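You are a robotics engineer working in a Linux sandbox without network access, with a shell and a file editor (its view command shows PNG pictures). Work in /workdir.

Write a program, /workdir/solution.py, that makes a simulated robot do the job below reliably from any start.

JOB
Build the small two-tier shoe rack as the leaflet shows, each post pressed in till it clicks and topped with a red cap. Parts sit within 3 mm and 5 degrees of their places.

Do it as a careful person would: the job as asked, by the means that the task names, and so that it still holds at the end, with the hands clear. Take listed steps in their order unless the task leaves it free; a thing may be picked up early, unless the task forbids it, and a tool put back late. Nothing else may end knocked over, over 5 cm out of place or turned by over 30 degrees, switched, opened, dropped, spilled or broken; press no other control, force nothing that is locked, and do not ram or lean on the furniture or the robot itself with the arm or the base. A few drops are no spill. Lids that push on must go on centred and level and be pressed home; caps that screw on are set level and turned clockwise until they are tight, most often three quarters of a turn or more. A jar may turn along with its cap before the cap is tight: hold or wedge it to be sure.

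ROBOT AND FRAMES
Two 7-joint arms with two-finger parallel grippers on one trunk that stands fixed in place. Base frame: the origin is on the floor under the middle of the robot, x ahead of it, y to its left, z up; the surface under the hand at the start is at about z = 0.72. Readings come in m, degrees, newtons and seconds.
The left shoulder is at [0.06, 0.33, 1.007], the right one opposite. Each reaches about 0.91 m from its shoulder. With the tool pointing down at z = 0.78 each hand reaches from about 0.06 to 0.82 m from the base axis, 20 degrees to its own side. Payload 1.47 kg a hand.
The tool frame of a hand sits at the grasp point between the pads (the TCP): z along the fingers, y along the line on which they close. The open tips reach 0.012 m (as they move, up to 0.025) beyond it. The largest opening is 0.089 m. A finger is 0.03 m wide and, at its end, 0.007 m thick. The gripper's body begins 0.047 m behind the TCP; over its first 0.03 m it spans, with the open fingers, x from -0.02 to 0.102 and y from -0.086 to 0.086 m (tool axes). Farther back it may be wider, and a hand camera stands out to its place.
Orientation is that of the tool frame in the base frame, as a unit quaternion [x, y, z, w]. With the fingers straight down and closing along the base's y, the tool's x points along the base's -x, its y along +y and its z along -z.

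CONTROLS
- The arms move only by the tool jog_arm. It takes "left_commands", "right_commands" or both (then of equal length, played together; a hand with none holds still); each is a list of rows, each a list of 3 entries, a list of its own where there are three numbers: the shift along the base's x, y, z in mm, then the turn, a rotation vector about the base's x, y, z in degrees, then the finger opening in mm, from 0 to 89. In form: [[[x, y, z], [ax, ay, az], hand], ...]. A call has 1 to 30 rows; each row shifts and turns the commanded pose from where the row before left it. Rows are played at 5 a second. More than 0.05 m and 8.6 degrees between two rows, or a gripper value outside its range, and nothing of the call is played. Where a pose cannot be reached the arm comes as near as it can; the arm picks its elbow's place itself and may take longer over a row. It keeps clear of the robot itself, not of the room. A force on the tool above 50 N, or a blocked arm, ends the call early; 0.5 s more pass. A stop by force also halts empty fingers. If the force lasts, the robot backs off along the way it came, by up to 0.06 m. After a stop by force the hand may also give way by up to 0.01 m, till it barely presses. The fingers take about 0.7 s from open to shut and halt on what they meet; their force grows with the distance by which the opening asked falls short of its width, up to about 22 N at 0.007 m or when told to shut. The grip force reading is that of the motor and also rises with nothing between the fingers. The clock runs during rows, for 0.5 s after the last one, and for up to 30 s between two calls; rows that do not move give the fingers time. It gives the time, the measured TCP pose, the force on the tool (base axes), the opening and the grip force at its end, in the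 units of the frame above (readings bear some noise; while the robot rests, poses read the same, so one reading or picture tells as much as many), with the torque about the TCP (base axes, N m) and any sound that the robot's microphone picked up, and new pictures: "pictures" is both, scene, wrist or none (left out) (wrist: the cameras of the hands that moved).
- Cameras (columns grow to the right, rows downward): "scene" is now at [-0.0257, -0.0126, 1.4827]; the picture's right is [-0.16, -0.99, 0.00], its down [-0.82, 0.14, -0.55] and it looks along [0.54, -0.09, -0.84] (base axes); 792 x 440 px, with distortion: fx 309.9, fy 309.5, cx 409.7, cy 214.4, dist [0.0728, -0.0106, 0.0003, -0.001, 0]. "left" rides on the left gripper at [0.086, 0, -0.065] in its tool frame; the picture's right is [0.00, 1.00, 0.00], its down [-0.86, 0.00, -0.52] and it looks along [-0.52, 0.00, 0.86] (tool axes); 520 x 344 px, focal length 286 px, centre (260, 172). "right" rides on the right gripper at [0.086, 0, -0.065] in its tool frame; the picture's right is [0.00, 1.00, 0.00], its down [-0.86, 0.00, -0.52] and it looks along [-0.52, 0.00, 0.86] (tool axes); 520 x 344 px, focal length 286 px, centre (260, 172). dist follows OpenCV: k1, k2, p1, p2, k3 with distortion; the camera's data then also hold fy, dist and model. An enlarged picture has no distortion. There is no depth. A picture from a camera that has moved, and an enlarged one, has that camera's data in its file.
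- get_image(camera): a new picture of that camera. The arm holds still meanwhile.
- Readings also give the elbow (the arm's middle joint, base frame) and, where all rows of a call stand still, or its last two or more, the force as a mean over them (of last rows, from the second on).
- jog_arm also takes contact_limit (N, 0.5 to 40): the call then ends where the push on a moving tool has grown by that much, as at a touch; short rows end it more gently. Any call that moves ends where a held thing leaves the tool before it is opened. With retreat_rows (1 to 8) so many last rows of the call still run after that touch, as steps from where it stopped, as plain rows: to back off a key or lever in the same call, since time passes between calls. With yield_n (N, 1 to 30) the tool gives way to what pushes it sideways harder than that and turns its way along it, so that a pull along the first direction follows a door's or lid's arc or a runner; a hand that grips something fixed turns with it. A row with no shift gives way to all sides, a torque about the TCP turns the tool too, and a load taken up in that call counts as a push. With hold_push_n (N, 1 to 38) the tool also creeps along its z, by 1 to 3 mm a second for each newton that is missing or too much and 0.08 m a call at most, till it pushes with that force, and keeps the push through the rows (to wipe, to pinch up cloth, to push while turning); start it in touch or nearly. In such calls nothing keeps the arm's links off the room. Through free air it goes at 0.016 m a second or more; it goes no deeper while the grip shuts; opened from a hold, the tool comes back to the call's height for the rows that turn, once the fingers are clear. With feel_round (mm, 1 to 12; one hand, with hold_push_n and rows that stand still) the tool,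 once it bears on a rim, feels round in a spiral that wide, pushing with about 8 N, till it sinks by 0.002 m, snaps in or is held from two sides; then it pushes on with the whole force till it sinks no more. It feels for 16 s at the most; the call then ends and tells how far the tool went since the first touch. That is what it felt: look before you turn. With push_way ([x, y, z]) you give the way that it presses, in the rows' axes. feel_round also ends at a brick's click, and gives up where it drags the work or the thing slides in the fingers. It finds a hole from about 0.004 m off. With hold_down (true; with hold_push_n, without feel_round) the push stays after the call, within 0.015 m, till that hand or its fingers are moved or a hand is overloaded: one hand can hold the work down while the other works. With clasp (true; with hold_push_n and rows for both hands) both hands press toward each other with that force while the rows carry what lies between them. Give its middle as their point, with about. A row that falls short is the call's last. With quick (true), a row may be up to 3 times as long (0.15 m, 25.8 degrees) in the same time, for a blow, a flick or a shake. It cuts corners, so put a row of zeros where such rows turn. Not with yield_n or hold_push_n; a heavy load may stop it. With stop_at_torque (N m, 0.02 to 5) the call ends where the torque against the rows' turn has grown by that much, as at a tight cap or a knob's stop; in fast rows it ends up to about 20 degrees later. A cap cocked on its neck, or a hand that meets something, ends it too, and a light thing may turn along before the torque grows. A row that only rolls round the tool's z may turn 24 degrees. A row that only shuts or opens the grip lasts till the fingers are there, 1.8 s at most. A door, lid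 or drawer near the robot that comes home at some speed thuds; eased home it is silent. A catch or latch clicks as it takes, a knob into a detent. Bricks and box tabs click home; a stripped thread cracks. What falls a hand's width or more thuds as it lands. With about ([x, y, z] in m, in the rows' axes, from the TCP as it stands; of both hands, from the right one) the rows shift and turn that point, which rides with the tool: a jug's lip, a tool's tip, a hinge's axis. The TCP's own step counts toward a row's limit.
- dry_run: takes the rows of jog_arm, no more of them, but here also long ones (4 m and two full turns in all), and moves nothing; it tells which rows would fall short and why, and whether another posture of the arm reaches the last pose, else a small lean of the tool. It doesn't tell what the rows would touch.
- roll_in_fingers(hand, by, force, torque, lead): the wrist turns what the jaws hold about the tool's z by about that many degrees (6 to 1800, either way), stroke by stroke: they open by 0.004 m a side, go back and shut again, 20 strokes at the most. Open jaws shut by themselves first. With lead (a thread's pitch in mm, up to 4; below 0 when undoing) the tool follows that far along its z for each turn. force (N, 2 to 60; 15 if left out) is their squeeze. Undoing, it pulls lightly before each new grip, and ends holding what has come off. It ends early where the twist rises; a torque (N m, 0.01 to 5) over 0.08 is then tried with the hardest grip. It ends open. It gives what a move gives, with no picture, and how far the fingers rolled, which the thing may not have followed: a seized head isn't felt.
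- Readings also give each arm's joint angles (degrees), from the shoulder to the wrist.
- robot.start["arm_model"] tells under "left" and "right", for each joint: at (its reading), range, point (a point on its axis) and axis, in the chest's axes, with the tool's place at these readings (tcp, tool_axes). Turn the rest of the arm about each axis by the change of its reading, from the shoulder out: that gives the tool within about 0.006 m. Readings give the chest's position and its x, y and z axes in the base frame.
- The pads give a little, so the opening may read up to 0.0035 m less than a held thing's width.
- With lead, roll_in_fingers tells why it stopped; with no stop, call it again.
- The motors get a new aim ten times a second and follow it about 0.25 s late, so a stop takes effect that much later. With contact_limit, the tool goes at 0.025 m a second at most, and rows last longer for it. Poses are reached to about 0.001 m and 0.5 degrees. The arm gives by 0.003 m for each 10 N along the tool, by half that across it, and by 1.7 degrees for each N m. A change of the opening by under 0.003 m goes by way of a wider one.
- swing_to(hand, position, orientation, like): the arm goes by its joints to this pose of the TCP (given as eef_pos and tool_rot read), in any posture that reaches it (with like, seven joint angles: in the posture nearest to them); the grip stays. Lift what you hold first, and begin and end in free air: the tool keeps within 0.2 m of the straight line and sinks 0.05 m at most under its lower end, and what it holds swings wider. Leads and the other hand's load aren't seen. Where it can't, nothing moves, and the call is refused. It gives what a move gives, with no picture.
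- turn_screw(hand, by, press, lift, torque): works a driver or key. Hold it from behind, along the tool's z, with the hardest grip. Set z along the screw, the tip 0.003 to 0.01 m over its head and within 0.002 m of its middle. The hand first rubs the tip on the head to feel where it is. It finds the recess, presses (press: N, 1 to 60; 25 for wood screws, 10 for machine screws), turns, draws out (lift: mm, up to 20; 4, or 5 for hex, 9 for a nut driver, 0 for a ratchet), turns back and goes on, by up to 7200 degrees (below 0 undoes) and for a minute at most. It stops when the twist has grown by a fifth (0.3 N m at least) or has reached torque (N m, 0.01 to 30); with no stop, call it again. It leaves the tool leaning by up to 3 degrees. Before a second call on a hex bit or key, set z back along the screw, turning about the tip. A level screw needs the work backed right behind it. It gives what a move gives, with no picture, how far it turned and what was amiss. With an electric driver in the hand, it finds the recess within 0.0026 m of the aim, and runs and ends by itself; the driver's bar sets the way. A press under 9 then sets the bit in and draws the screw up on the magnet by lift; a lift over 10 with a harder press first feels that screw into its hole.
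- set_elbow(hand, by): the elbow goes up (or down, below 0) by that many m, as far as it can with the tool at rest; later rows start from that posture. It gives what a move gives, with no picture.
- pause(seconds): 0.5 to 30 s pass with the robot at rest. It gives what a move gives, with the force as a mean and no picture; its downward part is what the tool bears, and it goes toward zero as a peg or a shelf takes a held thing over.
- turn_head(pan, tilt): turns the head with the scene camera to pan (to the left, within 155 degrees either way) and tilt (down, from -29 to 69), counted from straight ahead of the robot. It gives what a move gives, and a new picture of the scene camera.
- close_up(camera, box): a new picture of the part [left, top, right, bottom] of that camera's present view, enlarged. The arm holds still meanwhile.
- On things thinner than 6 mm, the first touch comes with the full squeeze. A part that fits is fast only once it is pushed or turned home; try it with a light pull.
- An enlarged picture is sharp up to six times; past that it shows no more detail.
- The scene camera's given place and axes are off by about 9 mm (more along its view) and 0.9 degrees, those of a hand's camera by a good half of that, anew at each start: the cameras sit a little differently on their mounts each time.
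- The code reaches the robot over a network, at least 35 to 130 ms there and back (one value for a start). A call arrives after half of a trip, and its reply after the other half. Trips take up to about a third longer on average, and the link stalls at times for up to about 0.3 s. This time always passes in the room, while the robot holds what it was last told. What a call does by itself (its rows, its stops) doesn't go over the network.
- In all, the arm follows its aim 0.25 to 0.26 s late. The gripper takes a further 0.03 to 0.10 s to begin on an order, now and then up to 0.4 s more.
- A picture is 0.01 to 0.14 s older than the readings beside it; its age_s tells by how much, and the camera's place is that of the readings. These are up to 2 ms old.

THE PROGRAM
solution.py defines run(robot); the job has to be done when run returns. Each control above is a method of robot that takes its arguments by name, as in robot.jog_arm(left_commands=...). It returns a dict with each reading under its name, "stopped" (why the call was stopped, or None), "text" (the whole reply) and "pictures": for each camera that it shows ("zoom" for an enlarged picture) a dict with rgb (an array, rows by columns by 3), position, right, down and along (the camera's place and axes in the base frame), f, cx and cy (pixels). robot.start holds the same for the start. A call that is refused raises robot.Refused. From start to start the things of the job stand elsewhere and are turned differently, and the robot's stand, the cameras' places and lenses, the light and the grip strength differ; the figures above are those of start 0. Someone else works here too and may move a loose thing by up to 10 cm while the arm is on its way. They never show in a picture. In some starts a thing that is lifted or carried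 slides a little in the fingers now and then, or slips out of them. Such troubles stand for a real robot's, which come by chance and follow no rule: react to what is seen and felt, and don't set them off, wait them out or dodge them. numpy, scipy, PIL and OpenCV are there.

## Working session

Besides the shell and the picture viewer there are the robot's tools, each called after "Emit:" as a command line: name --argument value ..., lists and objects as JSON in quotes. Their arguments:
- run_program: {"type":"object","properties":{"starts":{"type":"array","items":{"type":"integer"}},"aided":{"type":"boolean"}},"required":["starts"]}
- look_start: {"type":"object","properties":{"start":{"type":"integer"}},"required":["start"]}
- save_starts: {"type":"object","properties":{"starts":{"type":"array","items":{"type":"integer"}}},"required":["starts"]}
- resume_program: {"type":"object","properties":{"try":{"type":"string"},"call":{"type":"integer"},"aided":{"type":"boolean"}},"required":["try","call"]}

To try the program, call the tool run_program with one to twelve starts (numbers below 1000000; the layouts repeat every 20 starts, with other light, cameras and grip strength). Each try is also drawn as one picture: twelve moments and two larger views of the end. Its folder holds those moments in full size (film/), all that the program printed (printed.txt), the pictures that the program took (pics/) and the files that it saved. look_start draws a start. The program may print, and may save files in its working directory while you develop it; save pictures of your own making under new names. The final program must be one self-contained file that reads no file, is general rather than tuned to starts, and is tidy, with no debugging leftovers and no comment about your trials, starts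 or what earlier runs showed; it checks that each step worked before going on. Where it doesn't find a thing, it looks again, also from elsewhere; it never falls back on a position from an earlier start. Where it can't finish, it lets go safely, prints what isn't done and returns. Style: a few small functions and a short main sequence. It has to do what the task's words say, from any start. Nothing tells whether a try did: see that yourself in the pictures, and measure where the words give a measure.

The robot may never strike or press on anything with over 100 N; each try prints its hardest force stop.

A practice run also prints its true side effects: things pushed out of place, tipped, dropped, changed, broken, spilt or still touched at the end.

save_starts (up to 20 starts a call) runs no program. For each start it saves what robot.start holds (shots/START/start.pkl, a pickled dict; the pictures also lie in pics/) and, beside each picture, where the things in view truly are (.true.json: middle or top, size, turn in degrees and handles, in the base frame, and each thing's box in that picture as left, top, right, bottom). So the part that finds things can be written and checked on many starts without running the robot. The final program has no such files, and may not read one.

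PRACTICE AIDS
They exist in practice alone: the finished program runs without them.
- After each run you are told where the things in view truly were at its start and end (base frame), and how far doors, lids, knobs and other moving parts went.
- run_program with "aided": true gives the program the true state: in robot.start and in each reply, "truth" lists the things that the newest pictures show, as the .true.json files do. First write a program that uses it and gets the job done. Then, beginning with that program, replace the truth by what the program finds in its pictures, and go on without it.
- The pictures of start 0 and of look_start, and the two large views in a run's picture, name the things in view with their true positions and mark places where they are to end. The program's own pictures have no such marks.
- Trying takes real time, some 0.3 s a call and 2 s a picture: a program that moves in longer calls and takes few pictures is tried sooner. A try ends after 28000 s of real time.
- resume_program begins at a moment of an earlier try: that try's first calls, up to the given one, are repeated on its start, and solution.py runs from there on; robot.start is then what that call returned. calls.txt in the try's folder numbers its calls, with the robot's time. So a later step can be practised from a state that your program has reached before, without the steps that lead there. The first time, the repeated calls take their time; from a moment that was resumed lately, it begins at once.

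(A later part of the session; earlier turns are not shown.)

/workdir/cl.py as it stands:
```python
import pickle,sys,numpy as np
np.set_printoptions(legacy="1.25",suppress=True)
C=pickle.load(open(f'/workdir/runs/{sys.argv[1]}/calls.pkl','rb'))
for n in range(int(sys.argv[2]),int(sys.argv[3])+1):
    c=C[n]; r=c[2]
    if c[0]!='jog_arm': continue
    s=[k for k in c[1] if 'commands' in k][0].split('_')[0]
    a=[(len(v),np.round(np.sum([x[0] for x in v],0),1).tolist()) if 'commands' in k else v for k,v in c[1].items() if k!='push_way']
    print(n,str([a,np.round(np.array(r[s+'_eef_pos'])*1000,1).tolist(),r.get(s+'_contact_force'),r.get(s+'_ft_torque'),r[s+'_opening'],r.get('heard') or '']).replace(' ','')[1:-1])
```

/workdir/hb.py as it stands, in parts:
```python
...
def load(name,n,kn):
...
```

```bash
cd /workdir && ./lg.sh 031_start112 455 540 140; cat mont.py; ls runs/031_start112/ | grep -E "dbg_4[5-9]|dbg_5[0-2]"; ls runs/031_start112/v | sed -n '1,200p' | tr '\n' ' '
```

```text
== runs/031_start112
457 676 set True [0.3,-0.7,-0.9] F[-5.3,3.6,10.2] conf 0.77 rack [0.7,2.1]
462 691 PICK cap 2 right 1.77 [226,-208,740] el90 yaw195 tilt-12 look 0.92 
473 711 picked last 0.99 0.0236
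477 713 held 0.42 1.00 slid [0.1,-0.1,-2.0] -0.0 yaw181 tilt-12
483 722 touch 945.1 8
487 729 pressed on 3.4 {'slide': array([-0.00092,-0.00112, 0. ])}
490 735 pressed False [1.5,-0.9,4.4] F[-4.5,-3.9,18.4]
491 736 short right [-2.2,0.4,-13.4] 0.2 J[45,19,-26,94,12,80,15]
494 738 SETBACK the rack is not to be seen
494 738 held 0.41 slid [0.0,0.0,-0.0] -0.0 yaw181 tilt-12
500 759 touch 760.1 3
503 765 ! jog_arm heard: thud
514 784 FELT cap False 936.9
514 784 review ro0.68 ro0.68 ro0.68
516 788 survey scene -cap[225,-208] missing [0,0,0,1]
520 793 short right [-0.1,3.7,2.6] 0.7 J[-14,-32,11,145,-10,40,33]
529 807 short left [2.7,5.0,0.2] 0.5 J[-82,-34,113,86,2,83,95]
import sys,cv2,numpy as np
# usage: mont.py out cols width gamma files...
out,cols,w,g=sys.argv[1],int(sys.argv[2]),int(sys.argv[3]),float(sys.argv[4])
ims=[]
for f in sys.argv[5:]:
    im=cv2.imread(f); h=int(im.shape[0]*w/im.shape[1]); im=cv2.resize(im,(w,h),interpolation=cv2.INTER_AREA if w<im.shape[1] else cv2.INTER_CUBIC)
    im=(255*(im/255.)**g).astype(np.uint8)
    cv2.putText(im,'/'.join(f.split('/')[-3:])[-34:-4],(2,11),0,0.4,(255,255,0),1); ims.append(im)
H=max(i.shape[0] for i in ims); ims=[np.pad(i,((0,H-i.shape[0]),(0,0),(0,0))) for i in ims]
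while len(ims)%cols: ims.append(ims[0]*0)
cv2.imwrite(out,np.vstack([np.hstack(ims[i:i+cols]) for i in range(0,len(ims),cols)]))
dbg_457_conf0.jpg
dbg_457_conf1.jpg
dbg_462_look0.jpg
dbg_462_look1.jpg
dbg_469_last0.jpg
dbg_477_held0.jpg
dbg_477_held1.jpg
dbg_494_held0.jpg
dbg_516_survey0.jpg
dbg_517_survey0.jpg
dbg_519_survey0.jpg
dbg_521_survey0.jpg
dbg_523_survey0.jpg
dbg_525_survey0.jpg
dbg_528_survey0.jpg
000_left.jpg 000_right.jpg 000_scene.jpg 005_scene.jpg 006_zoom.jpg 007_scene.jpg 008_zoom.jpg 009_zoom.jpg 012_zoom.jpg 014_zoom.jpg 016_zoom.jpg 018_zoom.jpg 020_zoom.jpg 024_zoom.jpg 026_zoom.jpg 028_zoom.jpg 030_zoom.jpg 032_zoom.jpg 036_zoom.jpg 037_zoom.jpg 038_zoom.jpg 039_zoom.jpg 041_zoom.jpg 043_zoom.jpg 050_zoom.jpg 056_zoom.jpg 057_zoom.jpg 058_zoom.jpg 071_zoom.jpg 072_zoom.jpg 074_zoom.jpg 076_zoom.jpg 083_zoom.jpg 089_zoom.jpg 090_zoom.jpg 091_zoom.jpg 104_zoom.jpg 105_zoom.jpg 107_zoom.jpg 109_zoom.jpg 116_zoom.jpg 122_zoom.jpg 123_zoom.jpg 124_zoom.jpg 135_zoom.jpg 136_zoom.jpg 138_zoom.jpg 140_zoom.jpg 146_zoom.jpg 152_zoom.jpg 153_zoom.jpg 154_zoom.jpg 167_zoom.jpg 168_zoom.jpg 171_zoom.jpg 172_zoom.jpg 173_zoom.jpg 175_zoom.jpg 177_zoom.jpg 184_zoom.jpg 190_zoom.jpg 191_zoom.jpg 192_zoom.jpg 206_zoom.jpg 207_zoom.jpg 209_zoom.jpg 211_zoom.jpg 218_zoom.jpg 221_zoom.jpg 222_zoom.jpg 223_zoom.jpg 225_zoom.jpg 227_zoom.jpg 234_zoom.jpg 240_zoom.jpg 241_zoom.jpg 242_zoom.jpg 254_zoom.jpg 255_zoom.jpg 257_zoom.jpg 258_zoom.jpg 259_zoom.jpg 261_zoom.jpg 263_zoom.jpg 270_zoom.jpg 276_zoom.jpg 277_zoom.jpg 290_zoom.jpg 291_zoom.jpg 293_zoom.jpg 295_zoom.jpg 301_zoom.jpg 307_zoom.jpg 308_zoom.jpg 321_zoom.jpg 322_zoom.jpg 324_zoom.jpg 326_zoom.jpg 333_zoom.jpg 339_zoom.jpg 340_zoom.jpg 353_zoom.jpg 354_zoom.jpg 356_zoom.jpg 358_zoom.jpg 365_zoom.jpg 371_zoom.jpg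 372_zoom.jpg 384_zoom.jpg 385_zoom.jpg 388_zoom.jpg 389_zoom.jpg 390_zoom.jpg 393_zoom.jpg 395_zoom.jpg 402_zoom.jpg 408_zoom.jpg 409_zoom.jpg 410_zoom.jpg 423_zoom.jpg 424_zoom.jpg 426_zoom.jpg 428_zoom.jpg 435_zoom.jpg 441_zoom.jpg 442_zoom.jpg 443_zoom.jpg 456_zoom.jpg 457_zoom.jpg 460_zoom.jpg 462_zoom.jpg 469_zoom.jpg 475_zoom.jpg 476_zoom.jpg 477_zoom.jpg 493_zoom.jpg 494_zoom.jpg 506_zoom.jpg 516_zoom.jpg 517_zoom.jpg 519_zoom.jpg 521_zoom.jpg 523_zoom.jpg 525_zoom.jpg 528_zoom.jpg 530_zoom.jpg 532_zoom.jpg 534_zoom.jpg 536_zoom.jpg 538_zoom.jpg 541_zoom.jpg 543_zoom.jpg 550_zoom.jpg 556_zoom.jpg 557_zoom.jpg 558_zoom.jpg 571_zoom.jpg 572_zoom.jpg 575_zoom.jpg 576_zoom.jpg 577_zoom.jpg 579_zoom.jpg 581_zoom.jpg 583_zoom.jpg 585_zoom.jpg 589_zoom.jpg 591_zoom.jpg 593_zoom.jpg 595_zoom.jpg 597_zoom.jpg 599_zoom.jpg 602_zoom.jpg 603_zoom.jpg 604_zoom.jpg 606_zoom.jpg 608_zoom.jpg 610_zoom.jpg 612_zoom.jpg 616_zoom.jpg 618_zoom.jpg 620_zoom.jpg 622_zoom.jpg 624_zoom.jpg 626_zoom.jpg 628_zoom.jpg 629_zoom.jpg 630_zoom.jpg 632_zoom.jpg 634_zoom.jpg 636_zoom.jpg 638_zoom.jpg 642_zoom.jpg 644_zoom.jpg 646_zoom.jpg 648_zoom.jpg 650_zoom.jpg 652_zoom.jpg 654_zoom.jpg 655_zoom.jpg 656_zoom.jpg 
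```

```bash
cd /workdir && R=runs/031_start112; python3 mont.py m.jpg 3 640 0.8 $R/dbg_462_look0.jpg $R/dbg_462_look1.jpg $R/dbg_469_last0.jpg $R/dbg_477_held0.jpg $R/dbg_477_held1.jpg $R/v/476_zoom.jpg $R/v/493_zoom.jpg $R/v/494_zoom.jpg; ls -la m.jpg
```

```text
-rw-r--r-- 1 agent agent 433391 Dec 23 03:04 m.jpg
```

View /workdir/m.jpg

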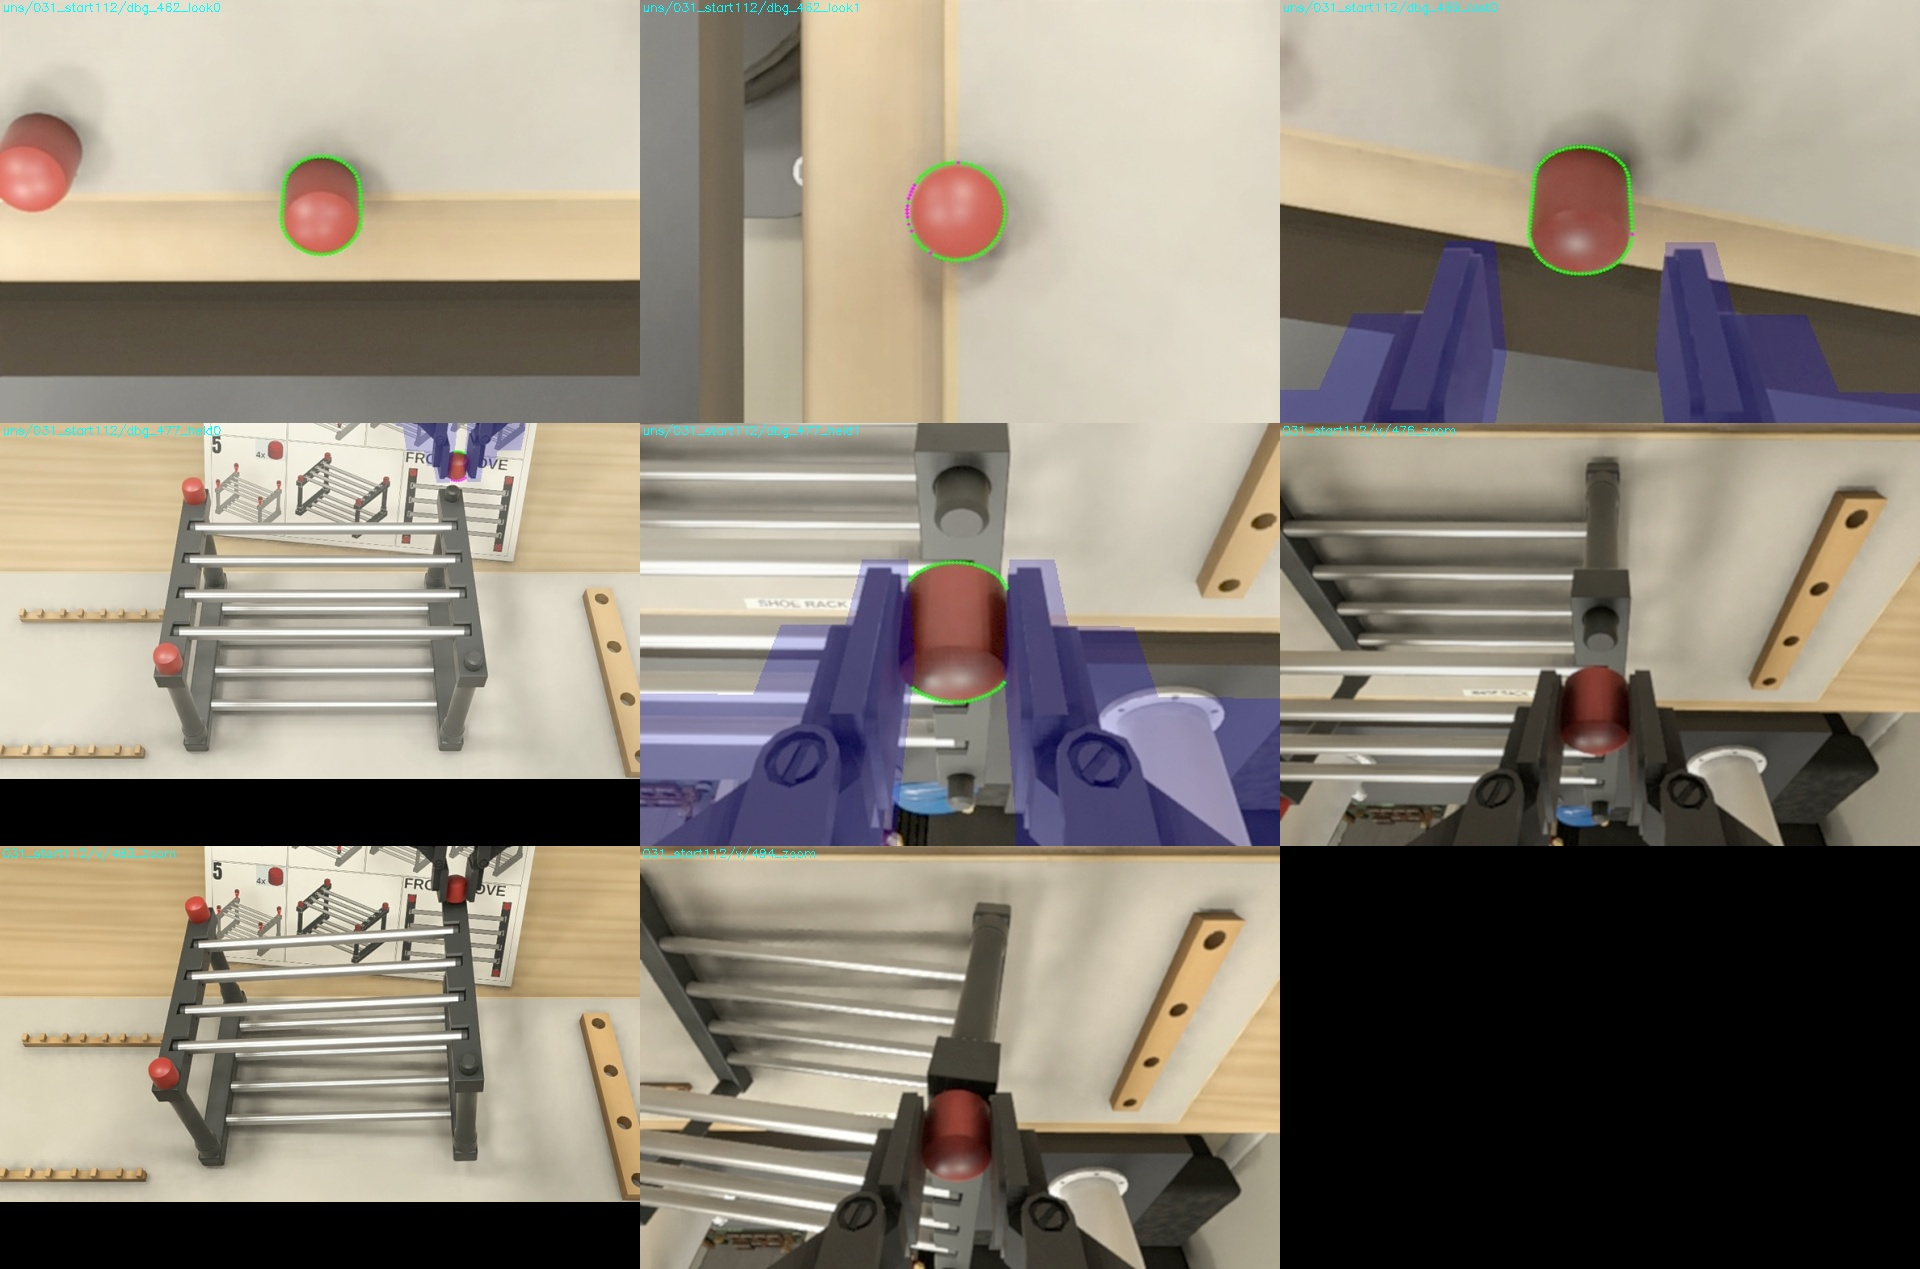

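```bash
cd /workdir && python3 cl.py 031_start112 468 505
```

```text
468 [(1,[0.6,0.2,0.0])],[229.4,-207.1,788.9],[0.3,0.2,0.3],[0.02,0.0,0.0],0.0353,''
470 [(11,[0.0,0.0,-30.0]),4],[229.0,-207.4,758.7],[0.3,-0.8,1.3],[0.0,0.02,-0.02],0.0353,''
471 [(2,[0.0,0.0,0.0])],[229.1,-207.5,758.8],[1.4,-0.6,-0.7],[0.01,0.02,-0.01],0.0236,''
472 [(3,[-0.6,-0.3,22.6])],[228.5,-208.0,781.8],[-0.2,0.1,0.8],[-0.01,0.04,-0.01],0.0236,''
473 [(8,[-0.0,0.2,190.2])],[227.4,-206.7,972.4],[0.6,0.4,0.7],[0.01,0.02,-0.01],0.0236,''
474 [(8,[302.5,90.1,-0.4])],[528.9,-116.5,971.0],[0.1,-0.4,1.4],[0.01,0.04,-0.01],0.0236,''
478 [(1,[0.2,-0.2,1.0])],[528.9,-117.2,971.7],[-0.3,-0.4,0.0],[0.02,-0.03,-0.01],0.0236,''
479 [(2,[0.2,0.5,-21.2])],[529.8,-116.8,952.1],[-0.1,-0.1,0.4],[-0.02,0.02,-0.01],0.0236,''
480 [(1,[-0.5,0.1,-1.1])],[529.3,-117.1,950.8],[0.1,-0.3,-0.5],[-0.01,0.01,-0.02],0.0236,''
481 [(1,[-0.1,0.3,-0.2])],[529.5,-117.0,950.6],[0.4,0.8,-0.8],[0.01,-0.02,-0.02],0.0236,''
482 [(1,[-0.3,0.2,-0.0])],[529.7,-115.8,950.6],[0.0,-0.2,-0.3],[0.02,-0.03,0.0],0.0236,''
483 [(13,[0.0,0.0,-12.0]),8],[529.9,-116.4,945.1],[-0.8,-0.2,-0.1],[0.01,0.02,0.0],0.0236,''
484 [(6,[0.0,0.0,0.0]),10],[531.2,-116.5,943.5],[-2.2,-1.9,8.2],[-0.11,0.12,0.02],0.0236,''
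485 [(6,[-0.9,-0.8,0.0]),10],[531.2,-117.1,942.8],[-2.3,-2.5,9.2],[-0.11,0.13,0.02],0.0236,''
486 [(6,[0.0,0.0,0.0]),10],[531.1,-117.3,942.4],[-2.3,-2.8,8.9],[-0.08,0.18,-0.01],0.0236,''
487 [(6,[-0.9,-1.1,0.0]),10],[529.7,-117.7,939.0],[-2.3,-2.1,6.8],[-0.02,0.06,0.0],0.0236,''
488 [(6,[0.0,0.0,0.0]),10],[529.7,-117.6,938.1],[-2.8,-1.2,8.7],[-0.03,0.05,0.02],0.0236,''
489 [(6,[0.0,0.0,0.0]),10],[529.7,-117.6,937.7],[-3.3,-2.1,10.3],[-0.01,0.0,0.0],0.0236,''
490 [(6,[0.0,0.0,0.0]),20],[530.6,-117.6,936.9],[-4.5,-3.9,18.4],[-0.09,0.05,0.01],0.0231,''
491 [(6,[-1.5,0.9,35.1])],[526.9,-116.3,958.6],[-1.0,1.8,-5.5],[0.0,-0.09,0.03],0.0231,''
492 [(1,[2.2,-0.4,13.4])],[529.6,-117.3,972.8],[0.5,-1.7,-3.7],[-0.04,-0.11,-0.01],0.0231,''
495 [(8,[-300.9,-90.5,-0.8])],[227.4,-206.5,972.1],[-0.1,-0.6,-0.4],[0.01,-0.01,0.02],0.0231,''
496 [(10,[1.3,-1.3,-193.2])],[230.6,-208.2,780.0],[0.1,1.2,-0.2],[0.01,-0.01,-0.03],0.0231,''
497 [(1,[-1.4,0.3,-0.8])],[229.6,-207.4,779.0],[0.6,-0.1,1.1],[-0.02,-0.03,-0.01],0.0231,''
498 [(1,[-0.7,-0.3,-0.1])],[228.8,-208.2,779.2],[-0.1,-0.1,-1.3],[0.0,0.01,0.03],0.0231,''
499 [(1,[-0.1,0.3,-0.2])],[227.8,-208.2,778.2],[0.1,-0.5,0.2],[0.01,0.01,-0.01],0.0231,''
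500 [(14,[0.0,0.0,-26.0]),3],[227.9,-207.3,760.1],[-0.2,0.0,0.5],[-0.02,0.0,0.01],0.0231,''
501 [(1,[0.0,0.0,0.0])],[227.9,-207.3,760.1],[0.0,-0.1,-0.2],[0.01,-0.01,-0.02],0.0231,''
502 [(2,[0.0,0.0,0.0])],[227.8,-207.3,760.1],[-0.6,0.3,-1.0],[-0.02,0.01,0.05],0.0355,''
503 [(11,[0.9,-0.5,211.9])],[227.5,-208.7,972.9],[0.0,-0.2,0.1],[-0.02,-0.04,0.0],0.0355,'thud'
504 [(11,[22.5,-411.3,77.1])],[250.1,-618.1,1050.6],[0.2,-0.3,0.5],[-0.01,0.01,-0.02],0.0355,''
```

```bash
cd /workdir && cat ed.py res.py wrap.py cl.py
```

```text
def sub(p,*pairs):
    p='/workdir/'+p; s=open(p).read()
    for a,b in pairs:
        assert a in s,(p,a); s=s.replace(a,b)
    open(p,'w').write(s)
def cut(p,a,b,new):
    p='/workdir/'+p; s=open(p).read(); i=s.index(a); j=s.index(b,i) if b else len(s); open(p,'w').write(s[:i]+new+s[j:])
P1,P2,P3,P4,P5,P6=['src/'+n+'.py' for n in '1_parts 2_vision 3_arms 4_bench 5_plan 6_job'.split()]
"""Resume helper: resumed(robot,'011_start9',293,fn) runs fn(builder) from just after that call."""
import sys,pickle,wrap,rack,cv2
from wrap import *
def resumed(robot,name,n,fn,state_n=None):
    d='/workdir/runs/'+name; C=pickle.load(open(d+'/calls.pkl','rb'))
    def reply(i):
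        r=dict(C[i][2]); r['pictures']={k:dict(v,rgb=cv2.imread(f'{d}/v/{i:03d}_{k}.jpg')[...,::-1].copy()) for k,v in (r.get('pictures') or {}).items()}
        return r
    def main(p):
        now=p.start; p.start=reply(0); b=Builder(p); wrap.N[0]=n
        for i in range(1,n+1):
            b.rig.readings.update(C[i][2])
            if C[i][0]=='turn_head': b.rig.pictures.update(reply(i)['pictures'])
        b.rig.readings.update({k:v for k,v in now.items() if k!='pictures'})
        restore(b,C[state_n or n+1][3]); wrap.CALLS[:]=C[:n+1]
        fn(b)
    wrap.run(robot,main)
"""Development wrapper: logs calls, estimates against the truth, and overlays."""
import pickle,time,traceback,os,numpy as np,cv2,rack
from rack import *
OUT=None; CALLS=[]; TRUTH={}; N=[0]; T=[0]; DIR='.'; B=[None]; LAST={}
KIND={k.name:k for k in STEPS}
def log(*a):
    OUT.write(f'{N[0]:3d} {T[0]:4.0f} '+' '.join(str(x) for x in a)+'\n'); OUT.flush()
def state(b):
    c=b.bench
    return dict(rack=c.rack,origin=c.origin,leaflet=c.leaflet,built=[(k.name,s) for k,s in c.built],doubtful=[(k.name,s) for k,s in c.doubtful],loose=[(p.kind.name,p.pose.copy()) for p in c.loose],mounts=dict(b.rig.mounts),taken=[(p.kind.name,p.pose.copy()) for p in c.taken],
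                load=b.load and (b.load.part.kind.name,b.load.grip.copy(),b.load.hand.side,b.load.place.copy(),b.load.grasp.copy()),asked=[h.asked for h in b.rig.hands])
def restore(b,s):
    c=b.bench; c.rack,c.origin,c.leaflet=s['rack'],s['origin'],s['leaflet']; c.built=[(KIND[k],i) for k,i in s['built']]; c.loose=[Part(KIND[k],p) for k,p in s['loose']]; c.doubtful={(KIND[k],i) for k,i in s.get('doubtful',[])}; b.rig.mounts=s['mounts']; c.taken=[Part(KIND[k],p) for k,p in s.get('taken',[])]
    L=s['load'] and (s['load']+('left',pose(),pose()))[:5]; b.load=L and Load(b.rig.hand(L[2]),Part(KIND[L[0]],pose()),L[1],L[3],L[4])
    for h,a in zip(b.rig.hands,s['asked']): h.asked=a
def slim(r):
    r=dict(r); P={}
    for k,v in (r.get('pictures') or {}).items():
        os.makedirs(f'{DIR}/v',exist_ok=True); cv2.imwrite(f'{DIR}/v/{N[0]:03d}_{k}.jpg',v['rgb'][...,::-1],[1,97,cv2.IMWRITE_JPEG_SAMPLING_FACTOR,cv2.IMWRITE_JPEG_SAMPLING_FACTOR_444]); P[k]={a:b for a,b in v.items() if a!='rgb'}
    r['pictures']=P; return r
class Proxy:
    def __init__(s,robot): s.r=robot; s.start=robot.start; s.Refused=robot.Refused; CALLS.append(('start',{},slim(robot.start),None))
    def __getattr__(s,name):
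        def f(**k):
            st=B[0] and state(B[0])
            try: r=getattr(s.r,name)(**k)
            except s.Refused as e: N[0]+=1; log('  REFUSED',name,str(e)[:200]); CALLS.append((name,k,{},st)); raise
            N[0]+=1; T[0]=r.get('time',T[0]); CALLS.append((name,k,slim(r),st))
            if r.get('pictures') and 'truth' in r: TRUTH['t']=r['truth']
            odd=[l for l in r['text'].split('\n') if l and not l.startswith(('left_','right_','left joints','right joints','time','chest','head')) and 'has an f' not in l and 'as much as was asked' not in l and l!='heard: snap' and 'since the first touch' not in l]
            if odd: log('  !',name,' | '.join(odd)[:230])
            if N[0]%50==0: pickle.dump(CALLS,open(f'{DIR}/calls.pkl','wb'))
            return r
        return f
def mm(v): return np.round(np.array(v)*1000,1).tolist()
def err(name,T):
    L=[t for t in TRUTH.get('t',[]) if name in t['name']]
    if not L: return ''
    t=min(L,key=lambda t:norm(np.array(t['centre'])-T[:3,3])); d=T[:3,3]-t['centre']+((0,0,.021) if name=='tier' else 0*Z)
    return f"err{mm(d)}"+(f" y{t['yaw']:.0f}" if name in('rail','rod') else '')+(f" t{t['tilt']}" if t['tilt'] and name!='rod' else '')
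def desc(T):
    el=np.degrees(np.arcsin(np.clip(T[2,0],-1,1)))
    return f'{np.round(T[:3,3]*1000).astype(int).tolist()}'+(f' az{np.degrees(np.arctan2(T[1,0],T[0,0])):.1f}' if abs(el)<80 else '')+f' el{el:.0f}'
def tool(T): return f'yaw{(np.degrees(np.arctan2(-T[0,1],T[1,1])))%360:.0f} tilt{np.degrees(np.arcsin(T[2,0])):.0f}'+(f' roll{np.degrees(np.arcsin(T[2,1])):.0f}' if abs(T[2,1])>.05 else '')
def J(h): return 'J'+str(np.round(h.reading('joint angles')).astype(int).tolist()).replace(' ','')
def draw(items,v,g=.7):
    im=(255*(v.rgb[...,::-1]/255.)**g).astype(np.uint8).copy(); im[v.covered>0]=im[v.covered>0]*.75+(50,0,0)
    for shape,T in items:
        seen=inv(v.pose)@T; e=match_edges(shape,v,seen,.002); ok=(abs(e.misfit(v,seen))<np.maximum(.0008,e.scale))&(e.strength>0)
        for p,o in zip(v.pixels(apply(seen,e.points)),ok): cv2.circle(im,tuple(np.round(p*16).astype(int)),14,(0,255,0) if o else (255,0,255),-1,cv2.LINE_AA,4)
    return im
def save(tag,items,views):
    for k,v in enumerate(views): cv2.imwrite(f'{DIR}/dbg_{N[0]:03d}_{tag}{k}.jpg',draw(items,v))
def hook(owner,name,after=None,before=None,always=None):
    f=getattr(owner,name)
    def g(*a,**k):
        if before: before(*a,**k)
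        try: r=f(*a,**k)
        except Setback:
            if always: always(*a,**k)
            raise
        if after: after(r,*a,**k)
        return r
    setattr(owner,name,g)
def install():
    Kind.__repr__=lambda k:k.name; Shape.__repr__=lambda k:"shape"; np.set_printoptions(legacy="1.25",suppress=True)
    hook(View,'__init__',lambda r,v,p,m:setattr(v,'rgb',p['rgb']))
    hook(Builder,'__init__',lambda r,b,*a:B.__setitem__(0,b))
    hook(rack,'support',lambda r,shape,frame,views,among=None,*a:among or LAST.update(s=r,shape=shape,frame=frame,views=views))
    hook(Setback,'__init__',lambda r,s,m:log('SETBACK',m))
    def cal(r,b,views,ms,*a):
        if len(ms)>1 or r<.65: log('  cal',f'{r:.2f}',mm(b.rack[:3,3]),desc(b.rack),err('tier',b.rack),{c[0]:mm(b.rig.mounts[c][:3,3]) for c in ms} if len(ms)>1 else ''); save('cal',[(b.rack_shape(),b.rack)],views)
    hook(Bench,'calibrate',cal)
    hook(Bench,'find_leaflet',lambda r,b,v:support(LEAFLET,b.leaflet,[v])>.8 or log('  leaflet',desc(b.leaflet),f"{LAST['s']:.2f}"))
    def sur0(b,v,*a): LAST['loose']=list(b.loose)
    def sur(r,b,v,*a):
        f=lambda p:f"{p.kind.name}{np.round(p.pose[:2,3]*1000).astype(int).tolist()}".replace(' ','')+(f'{np.degrees(np.arctan2(p.pose[1,0],p.pose[0,0])):.0f}' if p.kind is RAIL else '')
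        log('survey',v.camera,*['+'+f(p) for p in b.loose if p not in LAST['loose']],*['-'+f(p) for p in LAST['loose'] if p not in b.loose],'missing',[b.missing(k) for k in STEPS])
        v.cluttered=v.mask([]); save('survey',[(p.shape,p.pose) for p in b.loose],[v])
    hook(Bench,'survey',sur,sur0)
    def ch(r,b,p,goals): LAST['choice']=f"{p.kind.name} {b.bench.next_seat()[1]} {r[0].hand.side} {r[0].cost:.2f} {desc(r[0].part.pose)} {tool(r[0].grasp)} {'' if r[1] is None else 'via '+desc(r[1])}"
    hook(Builder,'choose',ch)
    hook(rack,'refit',lambda r,p,views,*a:len(views)>1 and LAST.update(lv=views))
    def ex0(b,p):
        q=p; v=LAST.get('lv',[]); LAST['seen']=f"look {support(q.shape,q.pose,v):.2f} {err(q.kind.name,q.pose)}"; save('look',[(q.shape,q.pose)],v)
    hook(Builder,'examine',lambda r,b,p,*a:ex0(b,p),None,lambda b,p,*a:(ex0(b,p),log('  ',desc(p.pose),LAST['seen'])))
    hook(Builder,'choose',None,None,lambda b,p,*a:log('  ',desc(p.pose),LAST['seen']))
    hook(Builder,'pick',lambda r,b,p:log('  picked',LAST['last'],p.hand.reading('opening'),J(p.hand)),lambda b,p:log('PICK',LAST['choice'],LAST['seen']))
    def ml0(b): LAST['grip']=b.load.grip.copy()
    def ml(r,b):
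        if not b.load: return
        p=b.load.part; h=b.load.hand; g=inv(h.pose)@p.pose; v=LAST['views']
        log('  held',*[f'{support(p.kind.shape,p.pose,[x]):.2f}' for x in v],'slid',mm(g[:3,3]-LAST['grip'][:3,3]),f"{turn_between(LAST['grip'],g)[1]:.1f}",err(p.kind.name,p.pose),tool(h.pose),J(h))
        save('held',[(p.kind.shape,p.pose)],v)
    hook(Builder,'measure_load',ml,ml0,lambda b:ml(0,b))
    hook(Hand,'lower',lambda r,h,d,force,step:r or log('    touch',mm(h.pose[2,3]),force))
    def mv(r,h,*t,**k):
        if not r or distance(h.pose,t[-1])>.004: log('    short',h.side,mm(h.pose[:3,3]-t[-1][:3,3]),f'{norm(turn_between(h.pose,t[-1])):.1f}',J(h))
    hook(Hand,'move',mv)
    hook(Builder,'pressed_home',lambda r,b,t:LAST.update(pr=f"{r} {mm(b.load.hand.pose[:3,3]-t[:3,3])} F{b.load.hand.reading('contact_force').tolist()}") or r or log('  pressed',LAST['pr']))
    def sd(r,b,k,s,views):
        if len(views)==1: LAST.setdefault('rev',[]).append(f'{k.name[:2]}{r:.2f}'); return
        log('  set',LAST.pop('pr',''),'conf',f"{r:.2f}",err(k.name,b.rack@k.seats[s]),'rack',mm(b.rack[:2,3]-b.origin[:2,3])); save('conf',[(k.shape,LAST['frame'])],LAST['views'])
    hook(Bench,'seated',sd)
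    hook(Builder,'review',lambda r,b:log('review',*[x for x in LAST.pop('rev',[]) if float(x[2:])<.7]))
    def fr(r,b,views):
        e=err('tier',b.rack)
        if r<.75 or (e and max(map(abs,eval(e.split(']')[0][3:]+']')[:2]))>1.6): log('  follow',f'{r:.2f}',e); save('fol',[(b.rack_shape(),b.rack)],views)
    hook(Bench,'follow_rack',fr)
    hook(Hand,'press',lambda r,h,f,*a,**k:LAST.get('z',0)-h.pose[2,3]>.003 and log('    pressed on',mm(LAST['z']-h.pose[2,3]),k),lambda h,f,*a,**k:LAST.update(z=h.pose[2,3]))
    def st(r,b,h,p):
        LAST['last']=f"last {LAST['s']:.2f}"
        save('last',[(p.shape,LAST['frame'])],LAST['views'])
    hook(Builder,'still_there',st)
    hook(Builder,'press_on',lambda r,b,p,f,*a:log('  FELT',p.kind.name,r,LAST.pop('lvl','')))
    hook(Hand,'press',lambda r,h,f,*a,**k:LAST.update(lvl=mm(h.pose[2,3])))
    hook(Planner,'way_clear',lambda r,pl,p:log('  DRAG',p.kind.name,desc(p.pose),r is not None and mm(r)))
DROPS={}
def drops(plan):
    """plan: {kind name: [(nth pick, phase), ...]}; opens the fingers for a moment to stand in for a slip."""
    count={}; due=[None]; mv=Hand.move
    def before(b,p):
        k=p.part.kind.name; count[k]=count.get(k,0)+1; due[0]=dict(plan.get(k,[])).get(count[k]); LAST['moves']=0
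    hook(Builder,'pick',None,before)
    def move(h,*t,step=0.04):
        b=B[0]
        if not(b and b.load and due[0] is not None): return mv(h,*t,step=step)
        LAST['moves']+=1; n,share=due[0]
        if LAST['moves']!=n: return mv(h,*t,step=step)
        due[0]=None; poses=h.route(t,step); k=max(1,int(share*(len(poses)-1)))
        rows=[[(1000*(q[:3,3]-p[:3,3])).tolist(),turn_between(p,q).tolist(),0 if i<k-1 else 1000*b.load.part.kind.width+6] for i,(p,q) in enumerate(zip(poses[:k+1],poses[1:k+1]))]
        rows+=[[[0,0,0],[0,0,0],rows[-1][2]]]*2+[[[0,0,0],[0,0,0],0]]*3
        for i in range(0,len(rows),30): h.rig.call('jog_arm',**{h.side+'_commands':rows[i:i+30]})
        h.fingers(0); log('DROP',b.load.part.kind.name,n,share,mm(h.pose[:3,3]-b.bench.rack[:3,3])); LAST['dropped']=b.load.part.kind.name; return False
    Hand.move=move
    def sur(r,b,v,kind):
        if LAST.get('dropped') and v.camera=='scene':
            L=[t for t in TRUTH.get('t',[]) if kind.name in t['name'] and min(distance(pose(t['centre']),b.rack@s) for s in kind.seats)>.01 and (t['tilt']>(12 if kind is ROD else 1) or abs(t['centre'][2]-b.board-kind.heights[0])>.002 or kind is not POST and min([distance(pose(t['centre']),p.pose) for p in b.loose]+[1])>.01)]
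            if L: log('  true',*[f"{mm(np.array(t['centre'])-b.rack[:3,3])}y{t['yaw']:.0f}t{t['tilt']}" for t in L]); LAST['dropped']=None
    hook(Bench,'survey',sur)
def run(robot,main=None):
    global OUT
    OUT=open(f'{DIR}/log.txt','w'); install(); DROPS and drops(DROPS); t=time.time(); c=time.process_time()
    try: (main or rack.run)(Proxy(robot))
    except Exception: log(traceback.format_exc()[-1500:]); print('CRASH')
    finally:
        log('END real',round(time.time()-t),'cpu',round(time.process_time()-c)); pickle.dump(CALLS,open(f'{DIR}/calls.pkl','wb'))
import pickle,sys,numpy as np
np.set_printoptions(legacy="1.25",suppress=True)
C=pickle.load(open(f'/workdir/runs/{sys.argv[1]}/calls.pkl','rb'))
for n in range(int(sys.argv[2]),int(sys.argv[3])+1):
    c=C[n]; r=c[2]
    if c[0]!='jog_arm': continue
    s=[k for k in c[1] if 'commands' in k][0].split('_')[0]
    a=[(len(v),np.round(np.sum([x[0] for x in v],0),1).tolist()) if 'commands' in k else v for k,v in c[1].items() if k!='push_way']
    print(n,str([a,np.round(np.array(r[s+'_eef_pos'])*1000,1).tolist(),r.get(s+'_contact_force'),r.get(s+'_ft_torque'),r[s+'_opening'],r.get('heard') or '']).replace(' ','')[1:-1])
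```

```bash
cd /workdir && cat > t30.py <<'E'
import pickle,glob,numpy as np,collections
c=pickle.load(open('runs/031_start112/calls.pkl','rb'))
print(type(c),len(c)); print(c[490] if not isinstance(c[490],tuple) else [ (x if not isinstance(x,dict) else {k:(v if k!='pictures' else '..') for k,v in x.items()}) for x in c[490]])
E
python3 t30.py | cut -c1-3000
```

```text
<class 'list'> 916
['jog_arm', {'right_commands': [[[0.0, 0.0, 0.0], [0.0, 0.0, 0.0], 0], [[0.0, 0.0, 0.0], [0.0, 0.0, 0.0], 0], [[0.0, 0.0, 0.0], [0.0, 0.0, 0.0], 0], [[0.0, 0.0, 0.0], [0.0, 0.0, 0.0], 0], [[0.0, 0.0, 0.0], [0.0, 0.0, 0.0], 0], [[0.0, 0.0, 0.0], [0.0, 0.0, 0.0], 0]], 'hold_push_n': 20, 'push_way': [0, 0, -1]}, {'stopped': None, 'text': "time: 734.7\nleft_eef_pos: [0.2494, 0.6189, 1.0495]\nleft_tool_rot: [0.867, 0.498, -0.001, -0.001]\nleft_contact_force: [0.6, 0.2, -0.5]\nleft_mean force: [0.09, 0.05, 0.01]\nleft_ft_torque: [0.01, -0.01, -0.02]\nleft_opening: 0.0888\nleft_finger_force: 0.2\nleft_joint angles: [-33.2, -27.8, -18.5, 128.1, -9.0, 78.6, 11.8]\nleft_elbow: [-0.0267, 0.294, 1.2903]\nright_eef_pos: [0.5306, -0.1176, 0.9369]\nright_tool_rot: [0.995, 0.007, -0.098, 0.001]\nright_contact_force: [-4.5, -3.9, 18.4]\nright_mean force: [-4.39, -2.63, 17.99]\nright_ft_torque: [-0.09, 0.05, 0.01]\nright_opening: 0.0231\nright_finger_force: 24.8\nright_joint angles: [44.9, 20.5, -26.4, 96.3, 12.8, 76.4, 14.1]\nright_elbow: [0.1805, -0.2447, 1.2644]\nright joints allow a turn about the tool's z of: [190.0, -200.0]\nchest position: [-0.0003, 0.0, 1.007]\nchest axes: [[1.0, 0.0, 0.0005], [0.0, 1.0, 0.0], [-0.0005, 0.0, 1.0]]\nhead pan, tilt: [0.0, 55.1]", 'time': 734.7, 'left_eef_pos': [0.2494, 0.6189, 1.0495], 'left_tool_rot': [0.867, 0.498, -0.001, -0.001], 'left_contact_force': [0.6, 0.2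, -0.5], 'left_mean force': [0.09, 0.05, 0.01], 'left_ft_torque': [0.01, -0.01, -0.02], 'left_opening': 0.0888, 'left_finger_force': 0.2, 'left_joint angles': [-33.2, -27.8, -18.5, 128.1, -9.0, 78.6, 11.8], 'left_elbow': [-0.0267, 0.294, 1.2903], 'right_eef_pos': [0.5306, -0.1176, 0.9369], 'right_tool_rot': [0.995, 0.007, -0.098, 0.001], 'right_contact_force': [-4.5, -3.9, 18.4], 'right_mean force': [-4.39, -2.63, 17.99], 'right_ft_torque': [-0.09, 0.05, 0.01], 'right_opening': 0.0231, 'right_finger_force': 24.8, 'right_joint angles': [44.9, 20.5, -26.4, 96.3, 12.8, 76.4, 14.1], 'right_elbow': [0.1805, -0.2447, 1.2644], "right joints allow a turn about the tool's z of": [190.0, -200.0], 'chest position': [-0.0003, 0.0, 1.007], 'chest axes': [[1.0, 0.0, 0.0005], [0.0, 1.0, 0.0], [-0.0005, 0.0, 1.0]], 'head pan, tilt': [0.0, 55.1], 'pictures': '..'}, {'rack': array([[ 9.99969092e-01, -7.66806166e-03,  1.73676120e-03,
         4.19874561e-01],
       [ 7.66858263e-03,  9.99970553e-01, -2.93501771e-04,
         2.25903359e-02],
       [-1.73445947e-03,  3.06811196e-04,  9.99998449e-01,
         7.30581764e-01],
       [ 0.00000000e+00,  0.00000000e+00,  0.00000000e+00,
         1.00000000e+00]]), 'origin': array([[ 9.99983011e-01, -5.82735590e-03,  1.38417732e-04,
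         4.19457999e-01],
       [ 5.82738550e-03,  9.99982998e-01, -2.14466876e-04,
         2.06093638e-02],
       [-1.37165603e-04,  2.15269846e-04,  9.99999967e-01,
         7.30707523e-01],
       [ 0.00000000e+00,  0.00000000e+00,  0.00000000e+00,
         1.00000000e+00]]), 'leaflet': array([[ 8.71711082e-01,  1.08260675e-01,  4.77911515e-01,
         6.03228281e-01],
       [-9.53178447e-02,  9.94122217e-01, -5.13373716e-02,
        -1.94577928e-02],
       [-4.80660273e-01, -8.02139809e-04,  8.76906528e-01,
         7.22649793e-01],
       [ 0.00000000e+00,  0.00000000e+00,  0.00000000e+00,
         1.00000000e+00]]), 'built': [('post', 0), ('post', 1), ('post', 2), ('post', 3), ('rail', 0), ('rail', 1), ('rod', 0), ('rod', 1), ('rod', 2), ('rod', 3), ('cap', 0), ('cap', 1)], 'doubtful': [('cap', 2)], 'loose': [('cap', array([[-0.00138003,  0.23130379, -0.9728806 ,  0.24231181],
       [ 0.00139826,  0.97288102,  0.23130191, -0.12527859],
       [ 0.99999807, -0.00104113, -0.00166603,  0.74217856],
       [ 0.        ,  0.        ,  0.        ,  1.        ]]))], 'mounts': {'scene': array([[ 9.99985288e-01,  5.37565816e-03,  7.24725322e-04,
        -3.30719203e-03],
       [-5.36985490e-03,  9.99955280e-01, -7.78482145e-03,
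        -1.77054231e-03],
       [-7.66541451e-04,  7.78081525e-03,  9.99969435e-01,
         1.04581346e-02],
       [ 0.00000000e+00,  0.00000000e+00,  0.00000000e+00,
         1.00000000e+00]]), 'left': array([[ 9.99985912e-01, -1.86979182e-03, -4.96785966e-03,
         1.48512322e-04],
       [ 1.88143853e-03,  9.99995490e-01,  2.34077465e-03,
         1.40647217e-03],
       [ 4.96346050e-03, -2.35008840e-03,  9.99984920e-01,
        -7.82919382e-04],
       [ 0.00000000e+00,  0.00000000e+00,  0.00000000e+00,
         1.00000000e+00]]), 'right': array([[ 0.99996036,  0.00193367, -0.00869092,  0.00110944],
       [-0.00185695,  0.99995932,  0.00882696,  0.00219427],
       [ 0.00870763, -0.00881047,  0.99992327, -0.00699209],
       [ 0.        ,  0.        ,  0.        ,  1.        ]])}, 'taken': [('post', array([[ 1.27657777e-03, -1.52759090e-05, -9.99999185e-01,
         4.29950504e-01],
       [ 5.32887060e-03,  9.99985801e-01, -8.47298122e-06,
        -3.24098146e-01],
       [ 9.99984987e-01, -5.32885545e-03,  1.27664105e-03,
         8.13344617e-01],
       [ 0.00000000e+00,  0.00000000e+00,  0.00000000e+00,
         1.00000000e+00]])), ('post', array([[ 1.75245249e-03, -4.15495453e-06, -9.99998464e-01,
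         2.89960746e-01],
       [ 4.64690704e-03,  9.99989203e-01,  3.98858026e-06,
        -3.24541858e-01],
       [ 9.99987668e-01, -4.64690690e-03,  1.75245287e-03,
         8.13101165e-01],
       [ 0.00000000e+00,  0.00000000e+00,  0.00000000e+00,
         1.00000000e+00]])), ('post', array([[ 2.50059425e-03,  1.26994939e-05, -9.99996873e-01,
         4.99998076e-01],
       [ 5.42956579e-03,  9.99985259e-01,  2.62765298e-05,
        -3.24159756e-01],
       [ 9.99982133e-01, -5.42961452e-03,  2.50048844e-03,
         8.13126594e-01],
       [ 0.00000000e+00,  0.00000000e+00,  0.00000000e+00,
         1.00000000e+00]])), ('post', array([[ 2.46424933e-03,  4.45436942e-06, -9.99996964e-01,
         3.59947437e-01],
       [ 5.69026450e-03,  9.99983810e-01,  1.84765839e-05,
        -3.24370633e-01],
       [ 9.99980774e-01, -5.69029275e-03,  2.46418409e-03,
         8.13241821e-01],
       [ 0.00000000e+00,  0.00000000e+00,  0.00000000e+00,
         1.00000000e+00]])), ('rail', array([[-0.99996584,  0.00662356,  0.00494361,  0.40968556],
       [-0.00681229, -0.99920858, -0.03918927, -0.18899148],
       [ 0.00468012, -0.03922161,  0.99921958,  0.7410383 ],
       [ 0.        ,  0.        ,  0.        ,  1.        ]])), ('rail', array([[ 0.99990566, -0.01320349, -0.00378598,  0.43337058],
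       [ 0.01342591,  0.99770056,  0.06643302, -0.19782489],
       [ 0.00290013, -0.06647759,  0.9977837 ,  0.74121715],
       [ 0.        ,  0.        ,  0.        ,  1.        ]])), ('rod', array([[ 0.99997674, -0.00492962,  0.00471386,  0.38934122],
       [ 0.00493698,  0.99998661, -0.00154967,  0.28684807],
       [-0.00470616,  0.00157291,  0.99998769,  0.74637033],
       [ 0.        ,  0.        ,  0.        ,  1.        ]])), ('rod', array([[ 0.99997141, -0.0047804 ,  0.00585977,  0.38928517],
       [ 0.00477418,  0.99998803,  0.00107534,  0.3367801 ],
       [-0.00586484, -0.00104734,  0.99998225,  0.74634404],
       [ 0.        ,  0.        ,  0.        ,  1.        ]])), ('rod', array([[ 0.9999658 , -0.00597605,  0.00571686,  0.3892648 ],
       [ 0.00596799,  0.99998118,  0.00142444,  0.38698812],
       [-0.00572527, -0.00139027,  0.99998264,  0.74644175],
       [ 0.        ,  0.        ,  0.        ,  1.        ]])), ('rod', array([[ 9.99981896e-01, -4.83591471e-03,  3.58086290e-03,
         3.89364261e-01],
       [ 4.83552094e-03,  9.99988302e-01,  1.18614866e-04,
         2.36701137e-01],
       [-3.58139463e-03, -1.01297381e-04,  9.99993582e-01,
         7.46528873e-01],
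       [ 0.00000000e+00,  0.00000000e+00,  0.00000000e+00,
         1.00000000e+00]])), ('cap', array([[-1.67611196e-03,  1.52794304e-05, -9.99998595e-01,
         2.36516836e-01],
       [-3.59386736e-03,  9.99993542e-01,  2.13030858e-05,
         2.58948237e-02],
       [ 9.99992137e-01,  3.59389802e-03, -1.67604622e-03,
         7.42013773e-01],
       [ 0.00000000e+00,  0.00000000e+00,  0.00000000e+00,
         1.00000000e+00]])), ('cap', array([[ 2.56342339e-03,  1.68420708e-05, -9.99996714e-01,
         2.23328747e-01],
       [-4.23471136e-03,  9.99991034e-01,  5.98658131e-06,
        -2.13190871e-02],
       [ 9.99987748e-01,  4.23468210e-03,  2.56347173e-03,
         7.42187172e-01],
       [ 0.00000000e+00,  0.00000000e+00,  0.00000000e+00,
         1.00000000e+00]])), ('cap', array([[ 2.06665594e-03, -4.30982458e-06, -9.99997864e-01,
         2.25867911e-01],
       [-2.26069144e-06,  1.00000000e+00, -4.31450587e-06,
        -2.08451090e-01],
       [ 9.99997864e-01,  2.26960321e-06,  2.06665593e-03,
         7.40207970e-01],
       [ 0.00000000e+00,  0.00000000e+00,  0.00000000e+00,
         1.00000000e+00]]))], 'load': ('cap', array([[-2.03896232e-01, -5.86048573e-07, -9.78992506e-01,
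         6.27643206e-04],
       [ 5.70529280e-05, -9.99999998e-01, -1.12838744e-05,
        -6.17612022e-05],
       [-9.78992504e-01, -5.81551284e-05,  2.03896232e-01,
         1.69073095e-02],
       [ 0.00000000e+00,  0.00000000e+00,  0.00000000e+00,
         1.00000000e+00]]), 'right', array([[ 2.06665594e-03, -4.30982458e-06, -9.99997864e-01,
         2.25867911e-01],
       [-2.26069144e-06,  1.00000000e+00, -4.31450587e-06,
        -2.08451090e-01],
       [ 9.99997864e-01,  2.26960321e-06,  2.06665593e-03,
         7.40207970e-01],
       [ 0.00000000e+00,  0.00000000e+00,  0.00000000e+00,
         1.00000000e+00]]), array([[ 0.94497369,  0.25887109, -0.2000262 ,  0.2291    ],
       [ 0.25392634, -0.96590685, -0.05045162, -0.2075    ],
       [-0.20626715, -0.00311647, -0.97849075,  0.7588    ],
       [ 0.        ,  0.        ,  0.        ,  1.        ]])), 'asked': [0.089, 0]}]
```

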